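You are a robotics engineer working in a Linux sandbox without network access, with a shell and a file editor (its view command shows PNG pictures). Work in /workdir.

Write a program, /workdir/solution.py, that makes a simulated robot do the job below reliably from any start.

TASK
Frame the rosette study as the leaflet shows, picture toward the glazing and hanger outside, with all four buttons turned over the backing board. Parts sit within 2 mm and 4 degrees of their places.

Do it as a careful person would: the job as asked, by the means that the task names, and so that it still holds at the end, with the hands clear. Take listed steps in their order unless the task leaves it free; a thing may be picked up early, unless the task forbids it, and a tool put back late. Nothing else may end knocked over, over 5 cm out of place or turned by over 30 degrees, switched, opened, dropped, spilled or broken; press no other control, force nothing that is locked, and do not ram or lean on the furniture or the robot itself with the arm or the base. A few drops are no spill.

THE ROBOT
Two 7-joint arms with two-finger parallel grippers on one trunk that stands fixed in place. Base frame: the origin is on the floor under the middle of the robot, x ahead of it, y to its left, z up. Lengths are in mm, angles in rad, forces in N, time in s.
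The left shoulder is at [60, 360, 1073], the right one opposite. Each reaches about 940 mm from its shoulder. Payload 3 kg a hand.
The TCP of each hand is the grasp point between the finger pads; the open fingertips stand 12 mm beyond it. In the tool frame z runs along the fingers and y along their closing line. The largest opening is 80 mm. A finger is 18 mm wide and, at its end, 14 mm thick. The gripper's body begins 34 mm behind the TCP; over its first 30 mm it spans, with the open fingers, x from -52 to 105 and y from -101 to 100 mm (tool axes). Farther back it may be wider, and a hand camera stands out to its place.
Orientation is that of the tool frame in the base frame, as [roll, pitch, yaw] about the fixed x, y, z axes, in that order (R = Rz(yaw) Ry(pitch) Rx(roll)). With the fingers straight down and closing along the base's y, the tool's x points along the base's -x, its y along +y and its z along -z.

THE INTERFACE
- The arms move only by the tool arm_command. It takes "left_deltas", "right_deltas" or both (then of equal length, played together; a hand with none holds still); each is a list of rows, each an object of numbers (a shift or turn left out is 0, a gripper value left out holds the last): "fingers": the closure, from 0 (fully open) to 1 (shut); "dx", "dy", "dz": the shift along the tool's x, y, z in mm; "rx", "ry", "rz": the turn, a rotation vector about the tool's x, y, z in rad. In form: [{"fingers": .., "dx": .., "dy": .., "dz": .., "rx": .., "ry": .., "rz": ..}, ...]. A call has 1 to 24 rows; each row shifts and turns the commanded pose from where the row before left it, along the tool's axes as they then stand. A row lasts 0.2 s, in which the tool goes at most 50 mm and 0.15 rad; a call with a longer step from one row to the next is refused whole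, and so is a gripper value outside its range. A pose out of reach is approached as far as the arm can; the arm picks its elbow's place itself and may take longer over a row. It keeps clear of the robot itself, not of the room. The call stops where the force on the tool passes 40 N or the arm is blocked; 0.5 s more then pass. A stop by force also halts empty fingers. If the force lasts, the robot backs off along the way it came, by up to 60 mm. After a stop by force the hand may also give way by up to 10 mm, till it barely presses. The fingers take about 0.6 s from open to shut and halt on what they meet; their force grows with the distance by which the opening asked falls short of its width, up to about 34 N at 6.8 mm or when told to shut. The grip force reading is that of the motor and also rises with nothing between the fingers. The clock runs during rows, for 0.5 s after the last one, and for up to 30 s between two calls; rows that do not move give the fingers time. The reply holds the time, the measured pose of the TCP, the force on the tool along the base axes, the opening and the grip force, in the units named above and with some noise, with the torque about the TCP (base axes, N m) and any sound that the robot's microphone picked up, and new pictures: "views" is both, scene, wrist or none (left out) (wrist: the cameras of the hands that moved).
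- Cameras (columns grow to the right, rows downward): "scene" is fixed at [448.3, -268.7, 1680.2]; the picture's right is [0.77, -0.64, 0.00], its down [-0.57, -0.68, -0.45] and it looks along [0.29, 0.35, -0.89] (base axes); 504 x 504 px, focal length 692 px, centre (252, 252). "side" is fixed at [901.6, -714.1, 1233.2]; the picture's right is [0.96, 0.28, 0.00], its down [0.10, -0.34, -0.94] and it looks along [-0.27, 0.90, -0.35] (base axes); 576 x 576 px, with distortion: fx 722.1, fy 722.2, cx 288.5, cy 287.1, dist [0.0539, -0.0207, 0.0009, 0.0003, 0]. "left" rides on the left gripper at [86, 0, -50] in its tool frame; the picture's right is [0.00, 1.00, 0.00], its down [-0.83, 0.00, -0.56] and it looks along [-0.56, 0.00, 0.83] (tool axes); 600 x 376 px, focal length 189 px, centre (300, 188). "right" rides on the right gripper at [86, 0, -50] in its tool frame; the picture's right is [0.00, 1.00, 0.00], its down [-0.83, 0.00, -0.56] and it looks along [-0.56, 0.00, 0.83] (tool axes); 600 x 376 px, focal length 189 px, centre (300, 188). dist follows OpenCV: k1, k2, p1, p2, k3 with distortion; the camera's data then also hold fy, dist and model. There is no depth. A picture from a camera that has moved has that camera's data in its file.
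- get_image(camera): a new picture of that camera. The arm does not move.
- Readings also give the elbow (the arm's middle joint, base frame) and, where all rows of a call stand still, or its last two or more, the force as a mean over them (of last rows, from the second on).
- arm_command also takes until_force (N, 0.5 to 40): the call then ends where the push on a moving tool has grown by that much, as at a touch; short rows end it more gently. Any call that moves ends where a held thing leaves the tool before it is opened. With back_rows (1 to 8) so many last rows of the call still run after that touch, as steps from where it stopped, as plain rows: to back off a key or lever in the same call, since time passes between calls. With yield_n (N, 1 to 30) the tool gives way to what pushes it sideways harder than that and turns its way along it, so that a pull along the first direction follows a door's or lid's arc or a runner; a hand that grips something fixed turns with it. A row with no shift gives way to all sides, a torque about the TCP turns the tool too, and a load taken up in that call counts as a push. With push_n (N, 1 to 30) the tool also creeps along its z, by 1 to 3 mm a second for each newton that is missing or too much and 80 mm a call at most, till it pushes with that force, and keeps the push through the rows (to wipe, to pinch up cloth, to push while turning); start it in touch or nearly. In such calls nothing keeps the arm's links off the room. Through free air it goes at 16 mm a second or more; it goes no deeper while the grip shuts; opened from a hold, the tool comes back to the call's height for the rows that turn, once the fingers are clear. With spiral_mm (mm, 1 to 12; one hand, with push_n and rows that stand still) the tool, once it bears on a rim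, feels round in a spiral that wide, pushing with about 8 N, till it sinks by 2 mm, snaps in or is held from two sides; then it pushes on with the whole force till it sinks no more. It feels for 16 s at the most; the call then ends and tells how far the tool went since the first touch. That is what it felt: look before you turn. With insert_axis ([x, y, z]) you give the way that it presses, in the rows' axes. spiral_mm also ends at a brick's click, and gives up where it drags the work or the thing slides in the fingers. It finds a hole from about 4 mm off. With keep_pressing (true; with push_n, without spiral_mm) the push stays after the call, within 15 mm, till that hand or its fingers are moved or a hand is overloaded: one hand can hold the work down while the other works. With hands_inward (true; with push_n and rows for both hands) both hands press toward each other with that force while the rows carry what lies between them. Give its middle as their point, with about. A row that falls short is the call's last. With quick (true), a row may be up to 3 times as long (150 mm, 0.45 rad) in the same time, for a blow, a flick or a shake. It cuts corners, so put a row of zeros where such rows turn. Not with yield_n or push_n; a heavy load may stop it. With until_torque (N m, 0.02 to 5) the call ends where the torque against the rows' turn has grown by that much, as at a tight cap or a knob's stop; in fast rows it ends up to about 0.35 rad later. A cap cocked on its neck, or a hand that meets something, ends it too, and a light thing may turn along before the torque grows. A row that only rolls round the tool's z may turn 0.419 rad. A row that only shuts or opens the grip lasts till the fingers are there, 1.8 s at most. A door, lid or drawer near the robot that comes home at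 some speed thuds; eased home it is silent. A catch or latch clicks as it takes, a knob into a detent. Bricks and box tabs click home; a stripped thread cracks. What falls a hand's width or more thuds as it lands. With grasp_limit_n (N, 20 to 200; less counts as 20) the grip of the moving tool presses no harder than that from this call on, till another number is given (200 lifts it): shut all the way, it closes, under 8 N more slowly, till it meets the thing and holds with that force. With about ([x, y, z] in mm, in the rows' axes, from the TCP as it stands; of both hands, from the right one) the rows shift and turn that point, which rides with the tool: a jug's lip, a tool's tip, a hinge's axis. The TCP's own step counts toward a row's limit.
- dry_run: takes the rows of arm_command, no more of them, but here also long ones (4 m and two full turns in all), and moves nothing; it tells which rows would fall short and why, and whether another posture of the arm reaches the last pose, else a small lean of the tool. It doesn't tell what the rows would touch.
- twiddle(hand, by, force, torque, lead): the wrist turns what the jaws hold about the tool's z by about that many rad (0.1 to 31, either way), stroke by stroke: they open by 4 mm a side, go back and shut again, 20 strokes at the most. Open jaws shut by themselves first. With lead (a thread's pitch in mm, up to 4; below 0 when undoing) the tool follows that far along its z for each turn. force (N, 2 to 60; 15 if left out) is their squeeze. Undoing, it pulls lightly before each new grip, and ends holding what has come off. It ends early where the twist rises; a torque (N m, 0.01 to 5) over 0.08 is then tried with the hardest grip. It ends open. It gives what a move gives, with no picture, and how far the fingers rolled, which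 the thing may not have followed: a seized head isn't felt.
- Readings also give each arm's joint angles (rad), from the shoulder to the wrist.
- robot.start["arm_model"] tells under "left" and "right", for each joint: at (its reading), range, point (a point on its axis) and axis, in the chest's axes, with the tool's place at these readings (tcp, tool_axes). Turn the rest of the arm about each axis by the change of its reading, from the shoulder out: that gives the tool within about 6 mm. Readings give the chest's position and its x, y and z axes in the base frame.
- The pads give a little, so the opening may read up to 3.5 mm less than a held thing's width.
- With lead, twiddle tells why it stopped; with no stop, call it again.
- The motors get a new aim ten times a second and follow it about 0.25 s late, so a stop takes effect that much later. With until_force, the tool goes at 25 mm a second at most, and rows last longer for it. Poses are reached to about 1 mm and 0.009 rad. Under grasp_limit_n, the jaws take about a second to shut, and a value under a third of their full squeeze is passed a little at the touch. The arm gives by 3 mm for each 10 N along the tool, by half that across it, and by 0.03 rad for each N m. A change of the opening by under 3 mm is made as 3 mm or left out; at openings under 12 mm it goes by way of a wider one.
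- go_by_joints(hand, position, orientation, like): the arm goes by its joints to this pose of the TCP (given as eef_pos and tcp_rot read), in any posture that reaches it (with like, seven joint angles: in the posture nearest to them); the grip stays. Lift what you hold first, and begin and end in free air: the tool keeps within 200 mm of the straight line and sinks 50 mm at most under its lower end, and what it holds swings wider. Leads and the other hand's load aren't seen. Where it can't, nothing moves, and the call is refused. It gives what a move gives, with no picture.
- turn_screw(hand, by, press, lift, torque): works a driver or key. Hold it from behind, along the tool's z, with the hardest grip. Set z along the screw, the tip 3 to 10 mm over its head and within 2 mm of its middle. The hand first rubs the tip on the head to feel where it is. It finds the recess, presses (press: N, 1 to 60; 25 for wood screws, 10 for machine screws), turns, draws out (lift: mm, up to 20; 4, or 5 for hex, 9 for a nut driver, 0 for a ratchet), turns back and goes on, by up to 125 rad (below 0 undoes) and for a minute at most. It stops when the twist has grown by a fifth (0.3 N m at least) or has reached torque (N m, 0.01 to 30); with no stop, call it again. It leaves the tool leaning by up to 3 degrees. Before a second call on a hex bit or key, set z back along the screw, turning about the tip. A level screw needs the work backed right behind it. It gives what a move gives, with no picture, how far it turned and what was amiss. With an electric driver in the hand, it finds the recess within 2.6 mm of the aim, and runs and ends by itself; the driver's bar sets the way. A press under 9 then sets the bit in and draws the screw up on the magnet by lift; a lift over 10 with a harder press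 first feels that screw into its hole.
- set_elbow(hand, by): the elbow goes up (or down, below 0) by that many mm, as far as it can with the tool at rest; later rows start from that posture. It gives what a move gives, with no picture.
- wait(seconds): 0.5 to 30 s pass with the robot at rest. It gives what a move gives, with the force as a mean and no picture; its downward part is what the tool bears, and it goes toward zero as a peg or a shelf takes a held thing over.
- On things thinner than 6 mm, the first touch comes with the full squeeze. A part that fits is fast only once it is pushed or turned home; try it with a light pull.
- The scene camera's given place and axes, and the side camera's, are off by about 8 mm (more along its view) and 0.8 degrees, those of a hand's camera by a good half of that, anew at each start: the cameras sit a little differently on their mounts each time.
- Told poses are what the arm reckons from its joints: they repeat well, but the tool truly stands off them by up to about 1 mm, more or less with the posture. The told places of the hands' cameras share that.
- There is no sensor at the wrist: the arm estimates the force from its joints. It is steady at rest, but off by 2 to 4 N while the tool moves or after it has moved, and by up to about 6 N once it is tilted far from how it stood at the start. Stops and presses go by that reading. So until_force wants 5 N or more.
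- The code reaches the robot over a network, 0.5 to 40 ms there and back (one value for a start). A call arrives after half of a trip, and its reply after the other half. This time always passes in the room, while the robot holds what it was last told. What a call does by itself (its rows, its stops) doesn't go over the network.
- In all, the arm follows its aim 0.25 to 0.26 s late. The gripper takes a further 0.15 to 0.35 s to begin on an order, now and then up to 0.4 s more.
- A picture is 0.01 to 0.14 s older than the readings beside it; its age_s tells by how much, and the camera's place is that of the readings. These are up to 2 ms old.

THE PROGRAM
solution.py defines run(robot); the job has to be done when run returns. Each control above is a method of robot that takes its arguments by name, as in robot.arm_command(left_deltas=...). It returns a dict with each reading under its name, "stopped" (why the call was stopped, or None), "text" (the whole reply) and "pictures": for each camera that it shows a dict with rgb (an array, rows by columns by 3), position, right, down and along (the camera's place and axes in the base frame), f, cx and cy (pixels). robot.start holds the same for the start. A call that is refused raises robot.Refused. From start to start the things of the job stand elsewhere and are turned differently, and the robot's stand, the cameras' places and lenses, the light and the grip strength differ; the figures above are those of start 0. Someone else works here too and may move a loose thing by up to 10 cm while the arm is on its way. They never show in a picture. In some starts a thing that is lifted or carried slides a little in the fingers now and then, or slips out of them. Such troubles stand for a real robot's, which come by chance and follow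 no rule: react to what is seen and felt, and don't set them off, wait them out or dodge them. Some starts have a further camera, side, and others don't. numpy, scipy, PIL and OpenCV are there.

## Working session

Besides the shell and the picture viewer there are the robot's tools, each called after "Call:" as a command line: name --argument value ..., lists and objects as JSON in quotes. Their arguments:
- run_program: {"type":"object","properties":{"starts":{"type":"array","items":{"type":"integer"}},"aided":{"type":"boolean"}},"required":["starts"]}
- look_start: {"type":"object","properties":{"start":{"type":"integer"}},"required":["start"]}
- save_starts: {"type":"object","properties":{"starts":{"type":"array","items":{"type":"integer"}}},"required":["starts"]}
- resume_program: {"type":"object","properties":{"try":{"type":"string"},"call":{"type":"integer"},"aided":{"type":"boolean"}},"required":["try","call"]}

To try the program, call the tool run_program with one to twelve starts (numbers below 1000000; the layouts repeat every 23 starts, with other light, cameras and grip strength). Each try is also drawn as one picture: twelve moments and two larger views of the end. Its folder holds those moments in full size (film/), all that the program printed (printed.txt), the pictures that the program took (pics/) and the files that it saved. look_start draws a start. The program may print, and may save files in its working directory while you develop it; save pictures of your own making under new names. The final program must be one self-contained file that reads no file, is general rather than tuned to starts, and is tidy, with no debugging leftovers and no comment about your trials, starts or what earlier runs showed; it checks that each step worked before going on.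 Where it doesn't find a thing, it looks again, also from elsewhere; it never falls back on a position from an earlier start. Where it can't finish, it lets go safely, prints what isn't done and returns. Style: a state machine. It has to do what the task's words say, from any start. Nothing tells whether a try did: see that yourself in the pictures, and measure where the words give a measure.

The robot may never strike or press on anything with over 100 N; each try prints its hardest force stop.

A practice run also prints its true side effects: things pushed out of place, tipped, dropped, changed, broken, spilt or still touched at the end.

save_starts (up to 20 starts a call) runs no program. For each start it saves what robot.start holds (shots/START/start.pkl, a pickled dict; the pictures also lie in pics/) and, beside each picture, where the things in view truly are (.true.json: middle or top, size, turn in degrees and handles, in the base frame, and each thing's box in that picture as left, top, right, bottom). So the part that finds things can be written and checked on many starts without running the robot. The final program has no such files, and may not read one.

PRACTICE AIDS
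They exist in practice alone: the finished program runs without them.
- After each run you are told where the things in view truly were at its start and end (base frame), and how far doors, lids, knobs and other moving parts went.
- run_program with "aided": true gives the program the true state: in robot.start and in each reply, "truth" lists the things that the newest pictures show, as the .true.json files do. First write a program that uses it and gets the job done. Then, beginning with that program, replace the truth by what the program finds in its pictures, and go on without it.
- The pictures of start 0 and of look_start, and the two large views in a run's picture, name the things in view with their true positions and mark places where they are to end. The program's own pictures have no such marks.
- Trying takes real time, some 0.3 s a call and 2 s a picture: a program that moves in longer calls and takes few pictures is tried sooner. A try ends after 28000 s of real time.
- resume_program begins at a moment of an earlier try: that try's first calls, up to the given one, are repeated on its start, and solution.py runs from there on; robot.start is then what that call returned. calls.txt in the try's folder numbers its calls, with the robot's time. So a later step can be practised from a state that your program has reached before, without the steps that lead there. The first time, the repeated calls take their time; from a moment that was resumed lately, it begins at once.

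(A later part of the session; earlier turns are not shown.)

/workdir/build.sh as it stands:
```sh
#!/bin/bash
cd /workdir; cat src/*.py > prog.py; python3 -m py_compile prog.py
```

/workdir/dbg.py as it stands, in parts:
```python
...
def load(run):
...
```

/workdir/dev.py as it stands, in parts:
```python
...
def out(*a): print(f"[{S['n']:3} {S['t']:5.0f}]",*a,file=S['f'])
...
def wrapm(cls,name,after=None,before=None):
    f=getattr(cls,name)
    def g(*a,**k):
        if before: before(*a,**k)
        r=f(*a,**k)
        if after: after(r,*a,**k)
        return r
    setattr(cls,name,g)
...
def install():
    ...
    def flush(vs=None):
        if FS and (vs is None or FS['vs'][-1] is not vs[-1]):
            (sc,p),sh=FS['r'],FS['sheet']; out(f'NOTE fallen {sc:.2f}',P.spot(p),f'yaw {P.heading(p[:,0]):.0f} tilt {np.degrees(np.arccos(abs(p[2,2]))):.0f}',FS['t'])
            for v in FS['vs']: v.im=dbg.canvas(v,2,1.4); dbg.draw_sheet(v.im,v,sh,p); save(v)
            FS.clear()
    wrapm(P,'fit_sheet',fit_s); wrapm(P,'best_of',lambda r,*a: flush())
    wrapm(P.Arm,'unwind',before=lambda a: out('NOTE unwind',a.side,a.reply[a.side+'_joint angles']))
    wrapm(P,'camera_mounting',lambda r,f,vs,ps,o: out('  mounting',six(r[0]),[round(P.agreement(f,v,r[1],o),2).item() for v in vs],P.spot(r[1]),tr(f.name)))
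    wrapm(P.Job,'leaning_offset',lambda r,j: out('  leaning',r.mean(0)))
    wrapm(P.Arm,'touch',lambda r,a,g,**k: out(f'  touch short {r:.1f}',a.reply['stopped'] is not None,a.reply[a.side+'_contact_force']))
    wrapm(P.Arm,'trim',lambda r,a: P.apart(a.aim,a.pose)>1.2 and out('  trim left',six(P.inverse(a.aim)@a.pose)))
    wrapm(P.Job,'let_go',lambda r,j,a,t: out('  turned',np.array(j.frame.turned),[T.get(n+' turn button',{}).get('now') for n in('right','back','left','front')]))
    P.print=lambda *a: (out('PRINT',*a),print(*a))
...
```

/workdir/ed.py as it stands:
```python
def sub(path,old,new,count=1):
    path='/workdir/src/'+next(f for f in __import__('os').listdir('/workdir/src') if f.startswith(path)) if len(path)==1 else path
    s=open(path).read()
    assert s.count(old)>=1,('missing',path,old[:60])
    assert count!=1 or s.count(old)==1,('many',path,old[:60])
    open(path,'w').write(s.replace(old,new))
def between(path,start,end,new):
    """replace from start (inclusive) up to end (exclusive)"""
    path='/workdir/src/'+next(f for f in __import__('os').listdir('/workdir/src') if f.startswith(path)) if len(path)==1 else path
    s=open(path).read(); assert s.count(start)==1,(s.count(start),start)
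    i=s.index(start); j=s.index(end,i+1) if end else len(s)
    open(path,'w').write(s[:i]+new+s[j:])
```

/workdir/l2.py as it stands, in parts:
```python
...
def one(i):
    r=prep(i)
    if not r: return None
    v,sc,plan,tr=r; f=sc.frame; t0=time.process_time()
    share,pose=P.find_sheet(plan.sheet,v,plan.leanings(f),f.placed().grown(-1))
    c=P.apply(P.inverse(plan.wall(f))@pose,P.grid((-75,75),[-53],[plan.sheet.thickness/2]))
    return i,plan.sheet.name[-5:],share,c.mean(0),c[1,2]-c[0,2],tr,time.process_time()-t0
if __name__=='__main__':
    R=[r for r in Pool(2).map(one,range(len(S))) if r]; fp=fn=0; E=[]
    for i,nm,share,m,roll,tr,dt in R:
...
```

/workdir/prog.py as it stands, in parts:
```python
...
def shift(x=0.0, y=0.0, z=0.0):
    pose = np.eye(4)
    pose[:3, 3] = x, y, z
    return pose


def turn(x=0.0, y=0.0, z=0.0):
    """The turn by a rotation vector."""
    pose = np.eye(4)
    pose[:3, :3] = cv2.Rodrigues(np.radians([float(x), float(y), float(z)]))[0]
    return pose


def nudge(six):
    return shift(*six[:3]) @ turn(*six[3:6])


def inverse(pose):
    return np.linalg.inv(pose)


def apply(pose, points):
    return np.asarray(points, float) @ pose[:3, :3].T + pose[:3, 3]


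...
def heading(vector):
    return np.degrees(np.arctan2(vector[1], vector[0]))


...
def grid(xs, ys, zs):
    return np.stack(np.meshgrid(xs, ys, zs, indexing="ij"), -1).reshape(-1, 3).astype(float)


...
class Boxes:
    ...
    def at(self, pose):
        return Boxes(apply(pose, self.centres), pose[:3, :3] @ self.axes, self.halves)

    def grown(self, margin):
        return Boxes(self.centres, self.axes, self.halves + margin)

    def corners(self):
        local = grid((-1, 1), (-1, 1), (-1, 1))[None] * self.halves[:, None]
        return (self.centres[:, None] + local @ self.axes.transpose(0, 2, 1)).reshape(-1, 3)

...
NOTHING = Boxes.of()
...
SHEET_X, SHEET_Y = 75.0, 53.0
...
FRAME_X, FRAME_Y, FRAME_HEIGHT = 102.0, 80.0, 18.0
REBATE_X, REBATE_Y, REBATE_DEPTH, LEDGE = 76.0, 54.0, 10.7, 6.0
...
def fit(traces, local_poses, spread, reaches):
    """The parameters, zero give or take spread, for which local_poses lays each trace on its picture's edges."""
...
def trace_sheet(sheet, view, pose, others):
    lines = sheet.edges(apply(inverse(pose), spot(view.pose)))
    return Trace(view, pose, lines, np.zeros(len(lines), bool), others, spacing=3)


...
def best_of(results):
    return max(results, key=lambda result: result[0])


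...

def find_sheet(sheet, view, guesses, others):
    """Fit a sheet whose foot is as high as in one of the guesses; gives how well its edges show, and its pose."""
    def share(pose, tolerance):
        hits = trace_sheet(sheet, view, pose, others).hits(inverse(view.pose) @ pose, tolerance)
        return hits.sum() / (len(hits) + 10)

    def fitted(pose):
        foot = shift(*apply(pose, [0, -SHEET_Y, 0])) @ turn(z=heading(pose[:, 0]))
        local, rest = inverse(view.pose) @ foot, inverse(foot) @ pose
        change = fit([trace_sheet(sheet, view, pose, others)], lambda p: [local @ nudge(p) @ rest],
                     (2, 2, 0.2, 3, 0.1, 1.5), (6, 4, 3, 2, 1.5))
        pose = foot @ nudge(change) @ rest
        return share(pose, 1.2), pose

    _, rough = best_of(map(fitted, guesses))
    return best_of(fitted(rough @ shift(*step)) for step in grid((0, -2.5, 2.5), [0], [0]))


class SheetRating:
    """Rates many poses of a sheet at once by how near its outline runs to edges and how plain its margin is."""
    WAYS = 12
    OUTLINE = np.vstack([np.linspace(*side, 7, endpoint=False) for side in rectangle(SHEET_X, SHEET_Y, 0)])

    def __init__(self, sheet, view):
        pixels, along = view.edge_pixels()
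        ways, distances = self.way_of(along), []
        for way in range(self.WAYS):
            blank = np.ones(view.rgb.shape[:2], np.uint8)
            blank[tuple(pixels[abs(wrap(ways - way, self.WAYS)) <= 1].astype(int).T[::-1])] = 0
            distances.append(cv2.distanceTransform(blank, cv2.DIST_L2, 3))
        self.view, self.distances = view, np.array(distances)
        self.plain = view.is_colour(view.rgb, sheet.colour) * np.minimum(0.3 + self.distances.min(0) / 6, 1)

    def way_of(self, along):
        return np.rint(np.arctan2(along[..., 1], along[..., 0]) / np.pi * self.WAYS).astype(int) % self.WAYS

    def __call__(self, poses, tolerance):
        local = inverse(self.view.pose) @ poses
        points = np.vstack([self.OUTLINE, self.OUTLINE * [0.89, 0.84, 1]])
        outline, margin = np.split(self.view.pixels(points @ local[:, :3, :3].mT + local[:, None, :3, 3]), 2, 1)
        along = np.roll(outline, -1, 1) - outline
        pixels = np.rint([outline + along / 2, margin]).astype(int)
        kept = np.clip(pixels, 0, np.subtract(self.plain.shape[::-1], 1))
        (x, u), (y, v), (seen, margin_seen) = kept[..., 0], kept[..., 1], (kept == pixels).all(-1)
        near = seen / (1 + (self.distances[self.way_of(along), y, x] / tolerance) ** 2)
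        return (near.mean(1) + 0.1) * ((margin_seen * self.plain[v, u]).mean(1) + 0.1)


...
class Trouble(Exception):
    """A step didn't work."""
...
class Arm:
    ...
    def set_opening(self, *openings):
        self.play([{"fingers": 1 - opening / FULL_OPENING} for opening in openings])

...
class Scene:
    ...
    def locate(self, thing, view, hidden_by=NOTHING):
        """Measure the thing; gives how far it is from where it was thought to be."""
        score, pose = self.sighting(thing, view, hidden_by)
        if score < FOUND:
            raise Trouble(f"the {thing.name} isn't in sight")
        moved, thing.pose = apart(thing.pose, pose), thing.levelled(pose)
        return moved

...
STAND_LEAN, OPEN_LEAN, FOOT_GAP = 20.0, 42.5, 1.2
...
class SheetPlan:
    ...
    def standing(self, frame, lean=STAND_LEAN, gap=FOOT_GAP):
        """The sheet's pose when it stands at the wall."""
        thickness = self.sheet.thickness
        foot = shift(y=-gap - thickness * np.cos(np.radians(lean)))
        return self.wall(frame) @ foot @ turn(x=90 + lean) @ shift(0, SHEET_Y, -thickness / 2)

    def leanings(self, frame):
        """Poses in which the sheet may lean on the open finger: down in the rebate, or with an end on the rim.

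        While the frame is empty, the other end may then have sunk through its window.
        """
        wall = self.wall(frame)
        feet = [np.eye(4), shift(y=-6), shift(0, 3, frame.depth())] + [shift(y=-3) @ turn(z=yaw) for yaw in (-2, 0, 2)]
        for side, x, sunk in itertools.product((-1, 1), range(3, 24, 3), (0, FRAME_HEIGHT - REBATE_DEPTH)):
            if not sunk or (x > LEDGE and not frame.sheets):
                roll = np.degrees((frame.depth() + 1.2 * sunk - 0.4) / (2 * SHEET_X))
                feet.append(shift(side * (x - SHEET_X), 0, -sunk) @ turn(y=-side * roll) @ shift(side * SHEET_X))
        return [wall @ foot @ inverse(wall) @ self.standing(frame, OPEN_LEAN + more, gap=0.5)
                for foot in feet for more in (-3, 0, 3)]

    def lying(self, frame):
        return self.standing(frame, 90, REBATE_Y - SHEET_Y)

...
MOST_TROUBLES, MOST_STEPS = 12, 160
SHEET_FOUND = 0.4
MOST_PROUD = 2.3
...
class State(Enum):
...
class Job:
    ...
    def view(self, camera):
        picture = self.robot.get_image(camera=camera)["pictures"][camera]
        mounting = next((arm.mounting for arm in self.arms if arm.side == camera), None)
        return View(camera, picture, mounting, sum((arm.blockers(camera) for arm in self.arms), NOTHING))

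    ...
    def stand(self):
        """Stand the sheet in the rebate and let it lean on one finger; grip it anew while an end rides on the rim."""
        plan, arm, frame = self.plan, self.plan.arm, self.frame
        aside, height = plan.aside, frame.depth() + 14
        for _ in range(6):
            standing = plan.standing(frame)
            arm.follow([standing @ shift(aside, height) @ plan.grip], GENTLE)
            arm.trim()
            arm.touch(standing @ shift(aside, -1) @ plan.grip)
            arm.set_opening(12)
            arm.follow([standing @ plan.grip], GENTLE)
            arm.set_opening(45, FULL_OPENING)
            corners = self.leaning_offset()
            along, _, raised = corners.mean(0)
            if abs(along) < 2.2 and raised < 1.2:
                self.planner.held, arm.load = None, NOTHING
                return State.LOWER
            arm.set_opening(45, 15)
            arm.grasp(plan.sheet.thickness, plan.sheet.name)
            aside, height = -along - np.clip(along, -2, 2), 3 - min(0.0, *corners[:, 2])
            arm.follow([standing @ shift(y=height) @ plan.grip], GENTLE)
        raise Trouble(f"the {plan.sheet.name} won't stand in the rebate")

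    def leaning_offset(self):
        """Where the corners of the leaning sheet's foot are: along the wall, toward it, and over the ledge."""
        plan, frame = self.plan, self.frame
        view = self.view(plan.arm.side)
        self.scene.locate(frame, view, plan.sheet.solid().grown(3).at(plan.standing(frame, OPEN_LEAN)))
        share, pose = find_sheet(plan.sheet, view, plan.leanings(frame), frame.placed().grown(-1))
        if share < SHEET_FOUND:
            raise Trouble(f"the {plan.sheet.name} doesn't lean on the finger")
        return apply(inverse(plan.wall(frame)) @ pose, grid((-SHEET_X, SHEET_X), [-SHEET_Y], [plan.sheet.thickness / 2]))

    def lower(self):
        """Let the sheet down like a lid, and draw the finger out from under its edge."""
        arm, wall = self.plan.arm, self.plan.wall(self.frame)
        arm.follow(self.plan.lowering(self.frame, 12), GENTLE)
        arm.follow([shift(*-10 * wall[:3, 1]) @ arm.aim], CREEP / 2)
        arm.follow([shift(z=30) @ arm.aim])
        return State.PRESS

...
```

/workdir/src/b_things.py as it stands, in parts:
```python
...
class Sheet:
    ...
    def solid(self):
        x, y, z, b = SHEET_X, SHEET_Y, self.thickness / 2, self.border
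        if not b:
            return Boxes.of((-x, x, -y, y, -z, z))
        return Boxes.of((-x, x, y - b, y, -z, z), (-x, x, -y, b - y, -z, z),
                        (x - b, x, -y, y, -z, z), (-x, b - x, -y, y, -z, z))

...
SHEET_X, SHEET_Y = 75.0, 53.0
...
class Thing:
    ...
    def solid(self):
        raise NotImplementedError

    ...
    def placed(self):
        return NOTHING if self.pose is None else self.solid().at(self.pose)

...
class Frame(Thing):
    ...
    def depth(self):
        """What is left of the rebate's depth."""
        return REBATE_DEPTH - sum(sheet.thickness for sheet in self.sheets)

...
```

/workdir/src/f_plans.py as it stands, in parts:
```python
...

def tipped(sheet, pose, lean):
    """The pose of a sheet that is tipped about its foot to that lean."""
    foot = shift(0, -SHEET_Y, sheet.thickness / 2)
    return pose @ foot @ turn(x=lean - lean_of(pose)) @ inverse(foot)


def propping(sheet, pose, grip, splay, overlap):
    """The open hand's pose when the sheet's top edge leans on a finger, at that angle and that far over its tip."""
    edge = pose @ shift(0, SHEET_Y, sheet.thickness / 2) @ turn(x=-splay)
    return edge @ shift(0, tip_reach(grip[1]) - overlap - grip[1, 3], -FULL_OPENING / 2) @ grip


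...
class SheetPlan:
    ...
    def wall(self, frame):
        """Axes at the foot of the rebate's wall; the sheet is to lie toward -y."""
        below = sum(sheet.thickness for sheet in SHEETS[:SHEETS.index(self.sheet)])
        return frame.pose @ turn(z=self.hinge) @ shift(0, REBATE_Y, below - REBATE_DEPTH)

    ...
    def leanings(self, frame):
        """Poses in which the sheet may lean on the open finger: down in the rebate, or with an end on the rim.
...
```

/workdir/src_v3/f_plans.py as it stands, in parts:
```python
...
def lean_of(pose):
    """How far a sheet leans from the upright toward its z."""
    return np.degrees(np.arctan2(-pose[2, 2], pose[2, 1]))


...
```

```bash
cd /workdir && export OMP_NUM_THREADS=1 OPENBLAS_NUM_THREADS=1; cp src_v4/b_things.py src/; python3 - <<'E'
from ed import *
between('c','def find_sheet(','class SheetRating','''def find_sheet(sheet, view, guesses, others):
    """Fit a sheet whose foot is as high as in one of the guesses; gives how well its edges show, and its pose."""
    def fitted(pose, reaches):
        foot = shift(*apply(pose, [0, -SHEET_Y, 0])) @ turn(z=heading(pose[:, 0]))
        local, rest = inverse(view.pose) @ foot, inverse(foot) @ pose
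        trace = trace_sheet(sheet, view, pose, others)
        change = nudge(fit([trace], lambda p: [local @ nudge(p) @ rest], (2, 2, 0.2, 3, 0.1, 1.5), reaches))
        hits = trace.hits(local @ change @ rest, 1.2)
        return hits.sum() / (len(hits) + 10), foot @ change @ rest

    _, rough = best_of(fitted(pose, reaches) for pose in guesses for reaches in ((6, 4, 3, 2, 1.5), (3, 2, 1.5)))
    return best_of(fitted(tipped(sheet, rough @ shift(x), lean_of(rough) + more), (2, 1.5, 1.5))
                   for x in (0, -1.5, 1.5, -3, 3) for more in (0, -2, 2))


''')
tp=open('src/f_plans.py').read(); i=tp.index('def tipped'); j=tp.index('def propping'); t=tp[i:j]
sub('f',t,''); sub('c','def find_sheet(',t+'def find_sheet(')
sub('l2.py','''    share,pose=P.find_sheet(plan.sheet,v,plan.leanings(f),f.placed().grown(-1))
''','''    W=P.inverse(plan.wall(f)); G=plan.leanings(f); low=[P.apply(W@g,[0,-53,plan.sheet.thickness/2])[2]<.3 and abs(g[2,0])<.001 for g in G]
    A,B=[P.find_sheet(plan.sheet,v,[g for g,l in zip(G,low) if l==k],f.placed().grown(-1)) for k in(1,0)]
    share,pose=P.best_of([A,B]); tr=np.r_[tr,100*A[0],100*B[0],P.apply(W@A[1],[0,-53,0])[0],P.apply(W@B[1],[0,-53,0])[0]]
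''')
sub('l2.py','fp=fn=0; E=[]','fp=fn=0; E=[]; pickle.dump(R,open("/tmp/R.pkl","wb"))')
E
./build.sh; python3 l2.py; python3 - <<'E'
import pickle,numpy as np
np.set_printoptions(precision=1,suppress=True,linewidth=170)
for i,nm,share,m,roll,tr,dt in pickle.load(open('/tmp/R.pkl','rb')):
    if not(tr[2]<2.5 and tr[1]<2.2): print(i,nm,round(roll),tr)
E
```

```text
9 012_start2 78 mount 0.70 [ 1.8 -2.7  0.2] roll -0 true [-1.1  0.5  0.6 69.6 57.2  1.8 -3.8] 
16 012_start7 68 mount 0.67 [ 3.2 -2.4  0.2] roll -0 true [ 0.5  0.5  0.6 66.9 54.4  3.2 -4.2] FALSE
17 012_start7 98 study 0.69 [-3.9 -0.8  6.1] roll 0 true [ 1.3  0.6 -0.2 60.7 68.9  0.4 -3.9] FALSE
25 015_start12 119 study 0.62 [-1.8 -2.3  2.9] roll -6 true [ 0.7  0.2  0.  61.6 62.3  0.6 -1.7] FALSE
27 015_start12 141 study 0.59 [ 3.  -2.7  0.2] roll 0 true [ 1.8  0.2  0.  58.7 56.4  3.  -5.1] FALSE
40 015_start4 84 mount 0.68 [ 2.5 -1.8  0.2] roll -0 true [-0.2  0.5  0.6 67.9 57.5  2.5  3.4] FALSE
41 015_start4 95 mount 0.67 [ 1.8 -2.2  0.2] roll -0 true [-1.6  0.5  0.6 66.9 55.9  1.8  1. ] 
42 015_start4 127 study 0.64 [-4.2 -1.2  6.1] roll -0 true [ 0.7 -0.4 -0.2 56.3 64.3  0.2 -4.2] FALSE
43 015_start4 138 study 0.62 [-4.4 -0.9  6.2] roll 0 true [ 0.4  0.2  0.  58.1 62.3 -0.5 -4.4] FALSE
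50 015_start6 75 mount 0.79 [ 6.3 -4.   4.3] roll 8 true [ 0.2  4.5  9.6 58.  79.3  3.1  6.3] 
58 015_start8 127 study 0.74 [ 2.  -1.7  3. ] roll 6 true [ 0.6  0.2  0.  72.5 73.5  0.7  2. ] FALSE
63 015_start9 104 study 0.60 [-3.8 -3.8  3. ] roll -6 true [-0.5  0.6 -0.2 58.5 60.4 -0.4 -3.8] FALSE
66 023_start11 72 mount 0.78 [-2.9 -3.3  0.1] roll 0 true [-0.4 -0.1  0.4 78.  57.4 -2.9  5. ] FALSE
67 023_start11 83 mount 0.80 [-2.1 -2.8  0.1] roll 0 true [ 1.3  0.1  0.8 79.6 60.2 -2.1  5.7] 
82 023_start20 111 study 0.58 [ 2.8 -1.2  0.4] roll 0 true [-0.6  0.8  0.2 57.8 55.4  2.8 -4.8] FALSE
83 023_start20 155 board 0.60 [ 1.1 -3.1  2. ] roll 4 true [-1.9  1.   0.2 55.1 59.6  4.6  1.1] FALSE
95 023_start33 75 mount 0.71 [ 3.3 -3.1  0.2] roll -0 true [ 0.5  0.5  0.6 71.2 60.6  3.3  4.6] FALSE
132 033_start1004 38  pane 0.60 [ 4.3 -9.9  0.1] roll -0 true [ -1.9  -0.1   0.4  59.7  58.    4.3 -11. ] FALSE
144 033_start1006 71 mount 0.66 [ 8.4 -6.4  4.7] roll 8 true [ 1.9  4.5  8.6 51.5 66.4  8.   8.3] 
145 033_start1006 82 mount 0.73 [ 3.2 -7.   0.4] roll 0 true [-2.1  0.5  0.6 73.3 56.5  3.3  1.1] FALSE
146 033_start1006 115 study 0.72 [ 3.5 -5.3  0.8] roll 0 true [ 0.4  0.6 -0.2 72.1 64.2  3.5 -9.2] FALSE
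173 034_start1002 169 study 0.54 [ 0.1 -5.   2.9] roll 6 true [ 0.2  0.2  0.  54.  54.1  5.8  0. ] FALSE
176 034_start1002 202 study 0.55 [ 5.1 -1.9  0.2] roll 0 true [ 0.5  0.8  0.2 55.4 55.1  5.1  0.8] FALSE
177 034_start1002 213 study 0.54 [-0.9 -3.5  2.8] roll 6 true [-0.2 -0.2  0.2 53.9 54.3  4.9 -0.9] FALSE
192 034_start1014 86 mount 0.76 [ 2.1 -2.5 -0.1] roll -0 true [-0.6  0.5  0.6 75.5 58.9  2.1 -7.6] 
209 false alarms 19 missed 0 along rms 1.41 t 1.40 min share 0.54
10 study -6 [-2.4  2.8  5.2 58.8 68.9  2.8 -3. ]
12 board -4 [-5.9  3.2  5.7 65.6 86.5  1.5 -5.7]
31 mount 8 [ 1.6  4.5  9.6 59.2 77.9  8.8  5.3]
50 mount 8 [ 0.2  4.5  9.6 58.  79.3  3.1  6.3]
53 board 4 [ 2.6  3.   5.2 55.4 81.   5.   4.4]
72 study 6 [ 1.2  2.2  7.  58.2 65.5  2.8  3. ]
92 board 4 [ 3.6  2.6  4.4 71.9 90.7 -4.8  4.1]
105 board -4 [-4.6  3.2  4.7 73.7 87.8  4.7 -3.7]
118 board 4 [ 3.6  2.9  5.9 59.7 72.2 -2.5  2.9]
122 study -6 [-3.3  3.2  6.  60.6 77.3  2.4 -3.9]
124 board -4 [-4.3  3.2  4.7 67.5 83.8  3.1 -4.3]
135 study -6 [-3.8  3.4  5.5 56.3 84.9  4.1 -4.4]
137 board -4 [-6.3  3.9  5.9 66.8 86.1  2.6 -4.8]
144 mount 8 [ 1.9  4.5  8.6 51.5 66.4  8.   8.3]
178 study 6 [ 8.4  2.8  7.2 37.7 60.4  6.6 10.4]
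183 board 4 [ 1.3  2.6  5.4 49.1 66.1  5.   4.7]
186 mount 9 [ 2.6  4.5  9.6 55.8 72.   9.4  6.4]
189 board 4 [ 2.6  3.6  5.4 56.1 80.2  3.2  5.9]
201 study 6 [ 1.5  3.2  7.  62.2 87.7  4.3  3.3]
207 board -4 [-4.9  3.2  5.7 61.5 82.2  3.2 -3.7]
```

```bash
cd /workdir && export OMP_NUM_THREADS=1 OPENBLAS_NUM_THREADS=1; cp src_v4/*.py src/; python3 - <<'E'
from ed import *
between('c','def find_sheet(','class SheetRating','''def find_sheet(sheet, view, guesses, others):
    """Fit a sheet whose foot is as high as in one of the guesses; gives how well its edges show, and its pose."""
    def fitted(pose):
        foot = shift(*apply(pose, [0, -SHEET_Y, 0])) @ turn(z=heading(pose[:, 0]))
        local, rest = inverse(view.pose) @ foot, inverse(foot) @ pose
        trace = trace_sheet(sheet, view, pose, others)
        change = nudge(fit([trace], lambda p: [local @ nudge(p) @ rest], (2, 2, 0.2, 3, 0.1, 1.5), (6, 4, 3, 2, 1.5)))
        hits = trace.hits(local @ change @ rest, 1.2)
        return hits.sum() / (len(hits) + 10), foot @ change @ rest

    _, rough = best_of(map(fitted, guesses))
    return best_of(fitted(rough @ shift(x)) for x in (0, -2.5, 2.5))


''')
between('f','    def leanings(self','    def lying','''    def leanings(self, frame):
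        """Poses in which the sheet may lean on the open finger: those in the rebate, and those with an end on the rim.

        While the frame is empty, the other end may then have sunk through its window.
        """
        wall = self.wall(frame)
        seated, riding = [np.eye(4), shift(y=-6)] + [shift(y=-3) @ turn(z=yaw) for yaw in (-2, 0, 2)], []
        for side, x, sunk in itertools.product((-1, 1), range(3, 24, 3), (0, FRAME_HEIGHT - REBATE_DEPTH)):
            if not sunk or (x > LEDGE and not frame.sheets):
                roll = np.degrees((frame.depth() + 1.2 * sunk - 0.4) / (2 * SHEET_X))
                riding.append(shift(side * (x - SHEET_X), -2, -sunk) @ turn(y=-side * roll) @ shift(side * SHEET_X))
        return [[wall @ foot @ inverse(wall) @ self.standing(frame, OPEN_LEAN + more, gap=0.5)
                 for foot in feet for more in (-3, 0, 3)] for feet in (seated, riding)]

''')
between('g','            corners = self.leaning_offset()','            arm.set_opening(45, 15)\n            arm.grasp','''            corners = self.riding_foot()
            if corners is None:
                self.planner.held, arm.load = None, NOTHING
                return State.LOWER
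''')
sub('g','''            aside, height = -along''','''            along = corners[:, 0].mean()
            aside, height = -along''')
between('g','    def leaning_offset(self):','    def lower(self)','''    def riding_foot(self):
        """The corners of the leaning sheet's foot, in the wall's axes, if one rides on the rim; else None."""
        plan, frame, sheet = self.plan, self.frame, self.plan.sheet
        view = self.view(plan.arm.side)
        self.scene.locate(frame, view, sheet.solid().grown(3).at(plan.standing(frame, OPEN_LEAN)))
        (seated, _), (riding, pose) = (find_sheet(sheet, view, guesses, frame.placed().grown(-1))
                                       for guesses in plan.leanings(frame))
        if max(seated, riding) < SHEET_FOUND:
            raise Trouble(f"the {sheet.name} doesn't lean on the finger")
        if riding < seated + RIDING_MARGIN:
            return None
        return apply(inverse(plan.wall(frame)) @ pose, grid((-SHEET_X, SHEET_X), [-SHEET_Y], [sheet.thickness / 2]))

''')
sub('g','SHEET_FOUND = 0.4','SHEET_FOUND, RIDING_MARGIN = 0.4, 0.05')
between('l2.py','    W=P.inverse(plan.wall(f)); G=','    share,pose=P.best_of','''    W=P.inverse(plan.wall(f)); A,B=[P.find_sheet(plan.sheet,v,G,f.placed().grown(-1)) for G in plan.leanings(f)]
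''')
sub('dev.py',"wrapm(P.Job,'leaning_offset',lambda r,j: out('  leaning',r.mean(0)))","wrapm(P.Job,'riding_foot',lambda r,j: out('  leaning','[ok]' if r is None else r.mean(0)))")
E
./build.sh; python3 l2.py | tail -1; python3 - <<'E'
import pickle,numpy as np
np.set_printoptions(precision=1,suppress=True,linewidth=170)
R=pickle.load(open('/tmp/R.pkl','rb'))
print('riding',sorted((round(tr[4]-tr[3]),i,round(tr[6]-tr[0]-roll/150*39)) for i,nm,s,m,roll,tr,dt in R if not(tr[2]<2.5 and tr[1]<2.2)))
print('seated',sorted((round(tr[4]-tr[3]),i) for i,nm,s,m,roll,tr,dt in R if (tr[2]<2.5 and tr[1]<2.2))[-14:])
E
```

```text
209 false alarms 15 missed 0 along rms 1.22 t 0.82 min share 0.52
riding [(13, 118, -2), (13, 144, 4), (14, 105, 2), (16, 186, 1), (17, 72, 0), (17, 124, 1), (17, 183, 3), (18, 31, 1), (18, 92, -1), (19, 10, 1), (20, 12, 1), (22, 50, 4), (23, 201, 0), (24, 178, 5), (24, 189, 2), (27, 207, 2), (30, 122, 1), (30, 135, 1), (30, 137, 2), (41, 53, 1)]
seated [(-2, 173), (-2, 181), (-1, 25), (-1, 42), (-1, 54), (0, 63), (0, 172), (0, 176), (0, 179), (1, 177), (1, 180), (2, 174), (3, 132), (5, 175)]
```

```bash
cd /workdir && ls && cat build.sh && wc -l src/*.py && cat devsol.py && cat sm.py
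```

```text
__pycache__
b1.py
b10.py
b2.py
b3.py
b4.py
b5.py
b6.py
b7.py
b8.py
b9.py
build.sh
c1.py
dbg.py
dev.py
devsol.py
drop.py
drops
ed.py
ex.py
f1.py
f2.py
f3.py
g1.py
l1.py
l2.py
l3.py
lean.pkl
m2.py
m3.py
m4.py
m5.py
meas.py
mkset.py
mont.py
moved.py
o.sh
pics
prog.py
r1.py
runs
s1.py
s2.py
shots
sm.py
solution.py
src
src_v1
src_v2
src_v3
src_v4
start0
t.py
t1.py
t2.py
t3.py
t4.py
truth.py
v
#!/bin/bash
cd /workdir; cat src/*.py > prog.py; python3 -m py_compile prog.py
  165 src/a_geometry.py
  283 src/b_things.py
  389 src/c_vision.py
  229 src/d_arm.py
   87 src/e_scene.py
  321 src/f_plans.py
  394 src/g_job.py
 1868 total
import sys; sys.path.insert(0,'/workdir')
from dev import run
"""compact summary of dev runs: python3 sm.py 012"""
import sys,glob,re
for d in sorted(glob.glob(f'/workdir/runs/{sys.argv[1]}*')):
    o=d.split('/')[-1]+':'; see={}; st=''
    for l in open(d+'/out.txt'):
        t=l[12:].strip(); n=l[1:4].strip()
        if 'dry_run' in t: see.setdefault('dry',[]).append(0); continue
        if m:=re.match(r'see +(\w+) (\S+) moved (\S+)',t):
            see.setdefault(m[1],[]).append(float(m[2]))
            if float(m[3])>25 and st!='CALIBRATE': o+=f' <{m[1]} moved {m[3]} #{n}>'
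        elif t.startswith('sheet'): see.setdefault('sheet',[]).append(float(t.split()[1]))
        elif m:=re.match(r'PICK \w+ (\w+) (\w)\w+ (.*)',t): o+=f'\n  #{n} {m[1]} {m[2]} {m[3]}'
        elif t.startswith('leaning'): o+=' L'+','.join(t[8:].strip('[]').split())
        elif t.startswith('touch'): o+=(' T' if st=='STAND' else ' P')+t.split()[2]
        elif t.startswith('mounting'): o+=' '+re.sub(r' +',' ',t[9:].split(']')[0])+']'
        elif t.startswith('BUTTON'): o+=' '+t[7]+t[-2:]
        elif t.startswith(('DRAG','PRINT','!','NOTE','TIP_UP','SLIDE')): o+=f'\n  #{n} '+t[:130]
        elif t.startswith('real'): o+=f'\n  {l[:11]} {t}'
        elif not l.startswith('[') : o+='\n'+l.rstrip()[:150]
        if t[:4].isupper() and t[:4] not in('PRIN','NOTE'): st=t.split()[0]
    print(o,{k:(min(v) if k!='dry' else len(v)) for k,v in see.items()})
```

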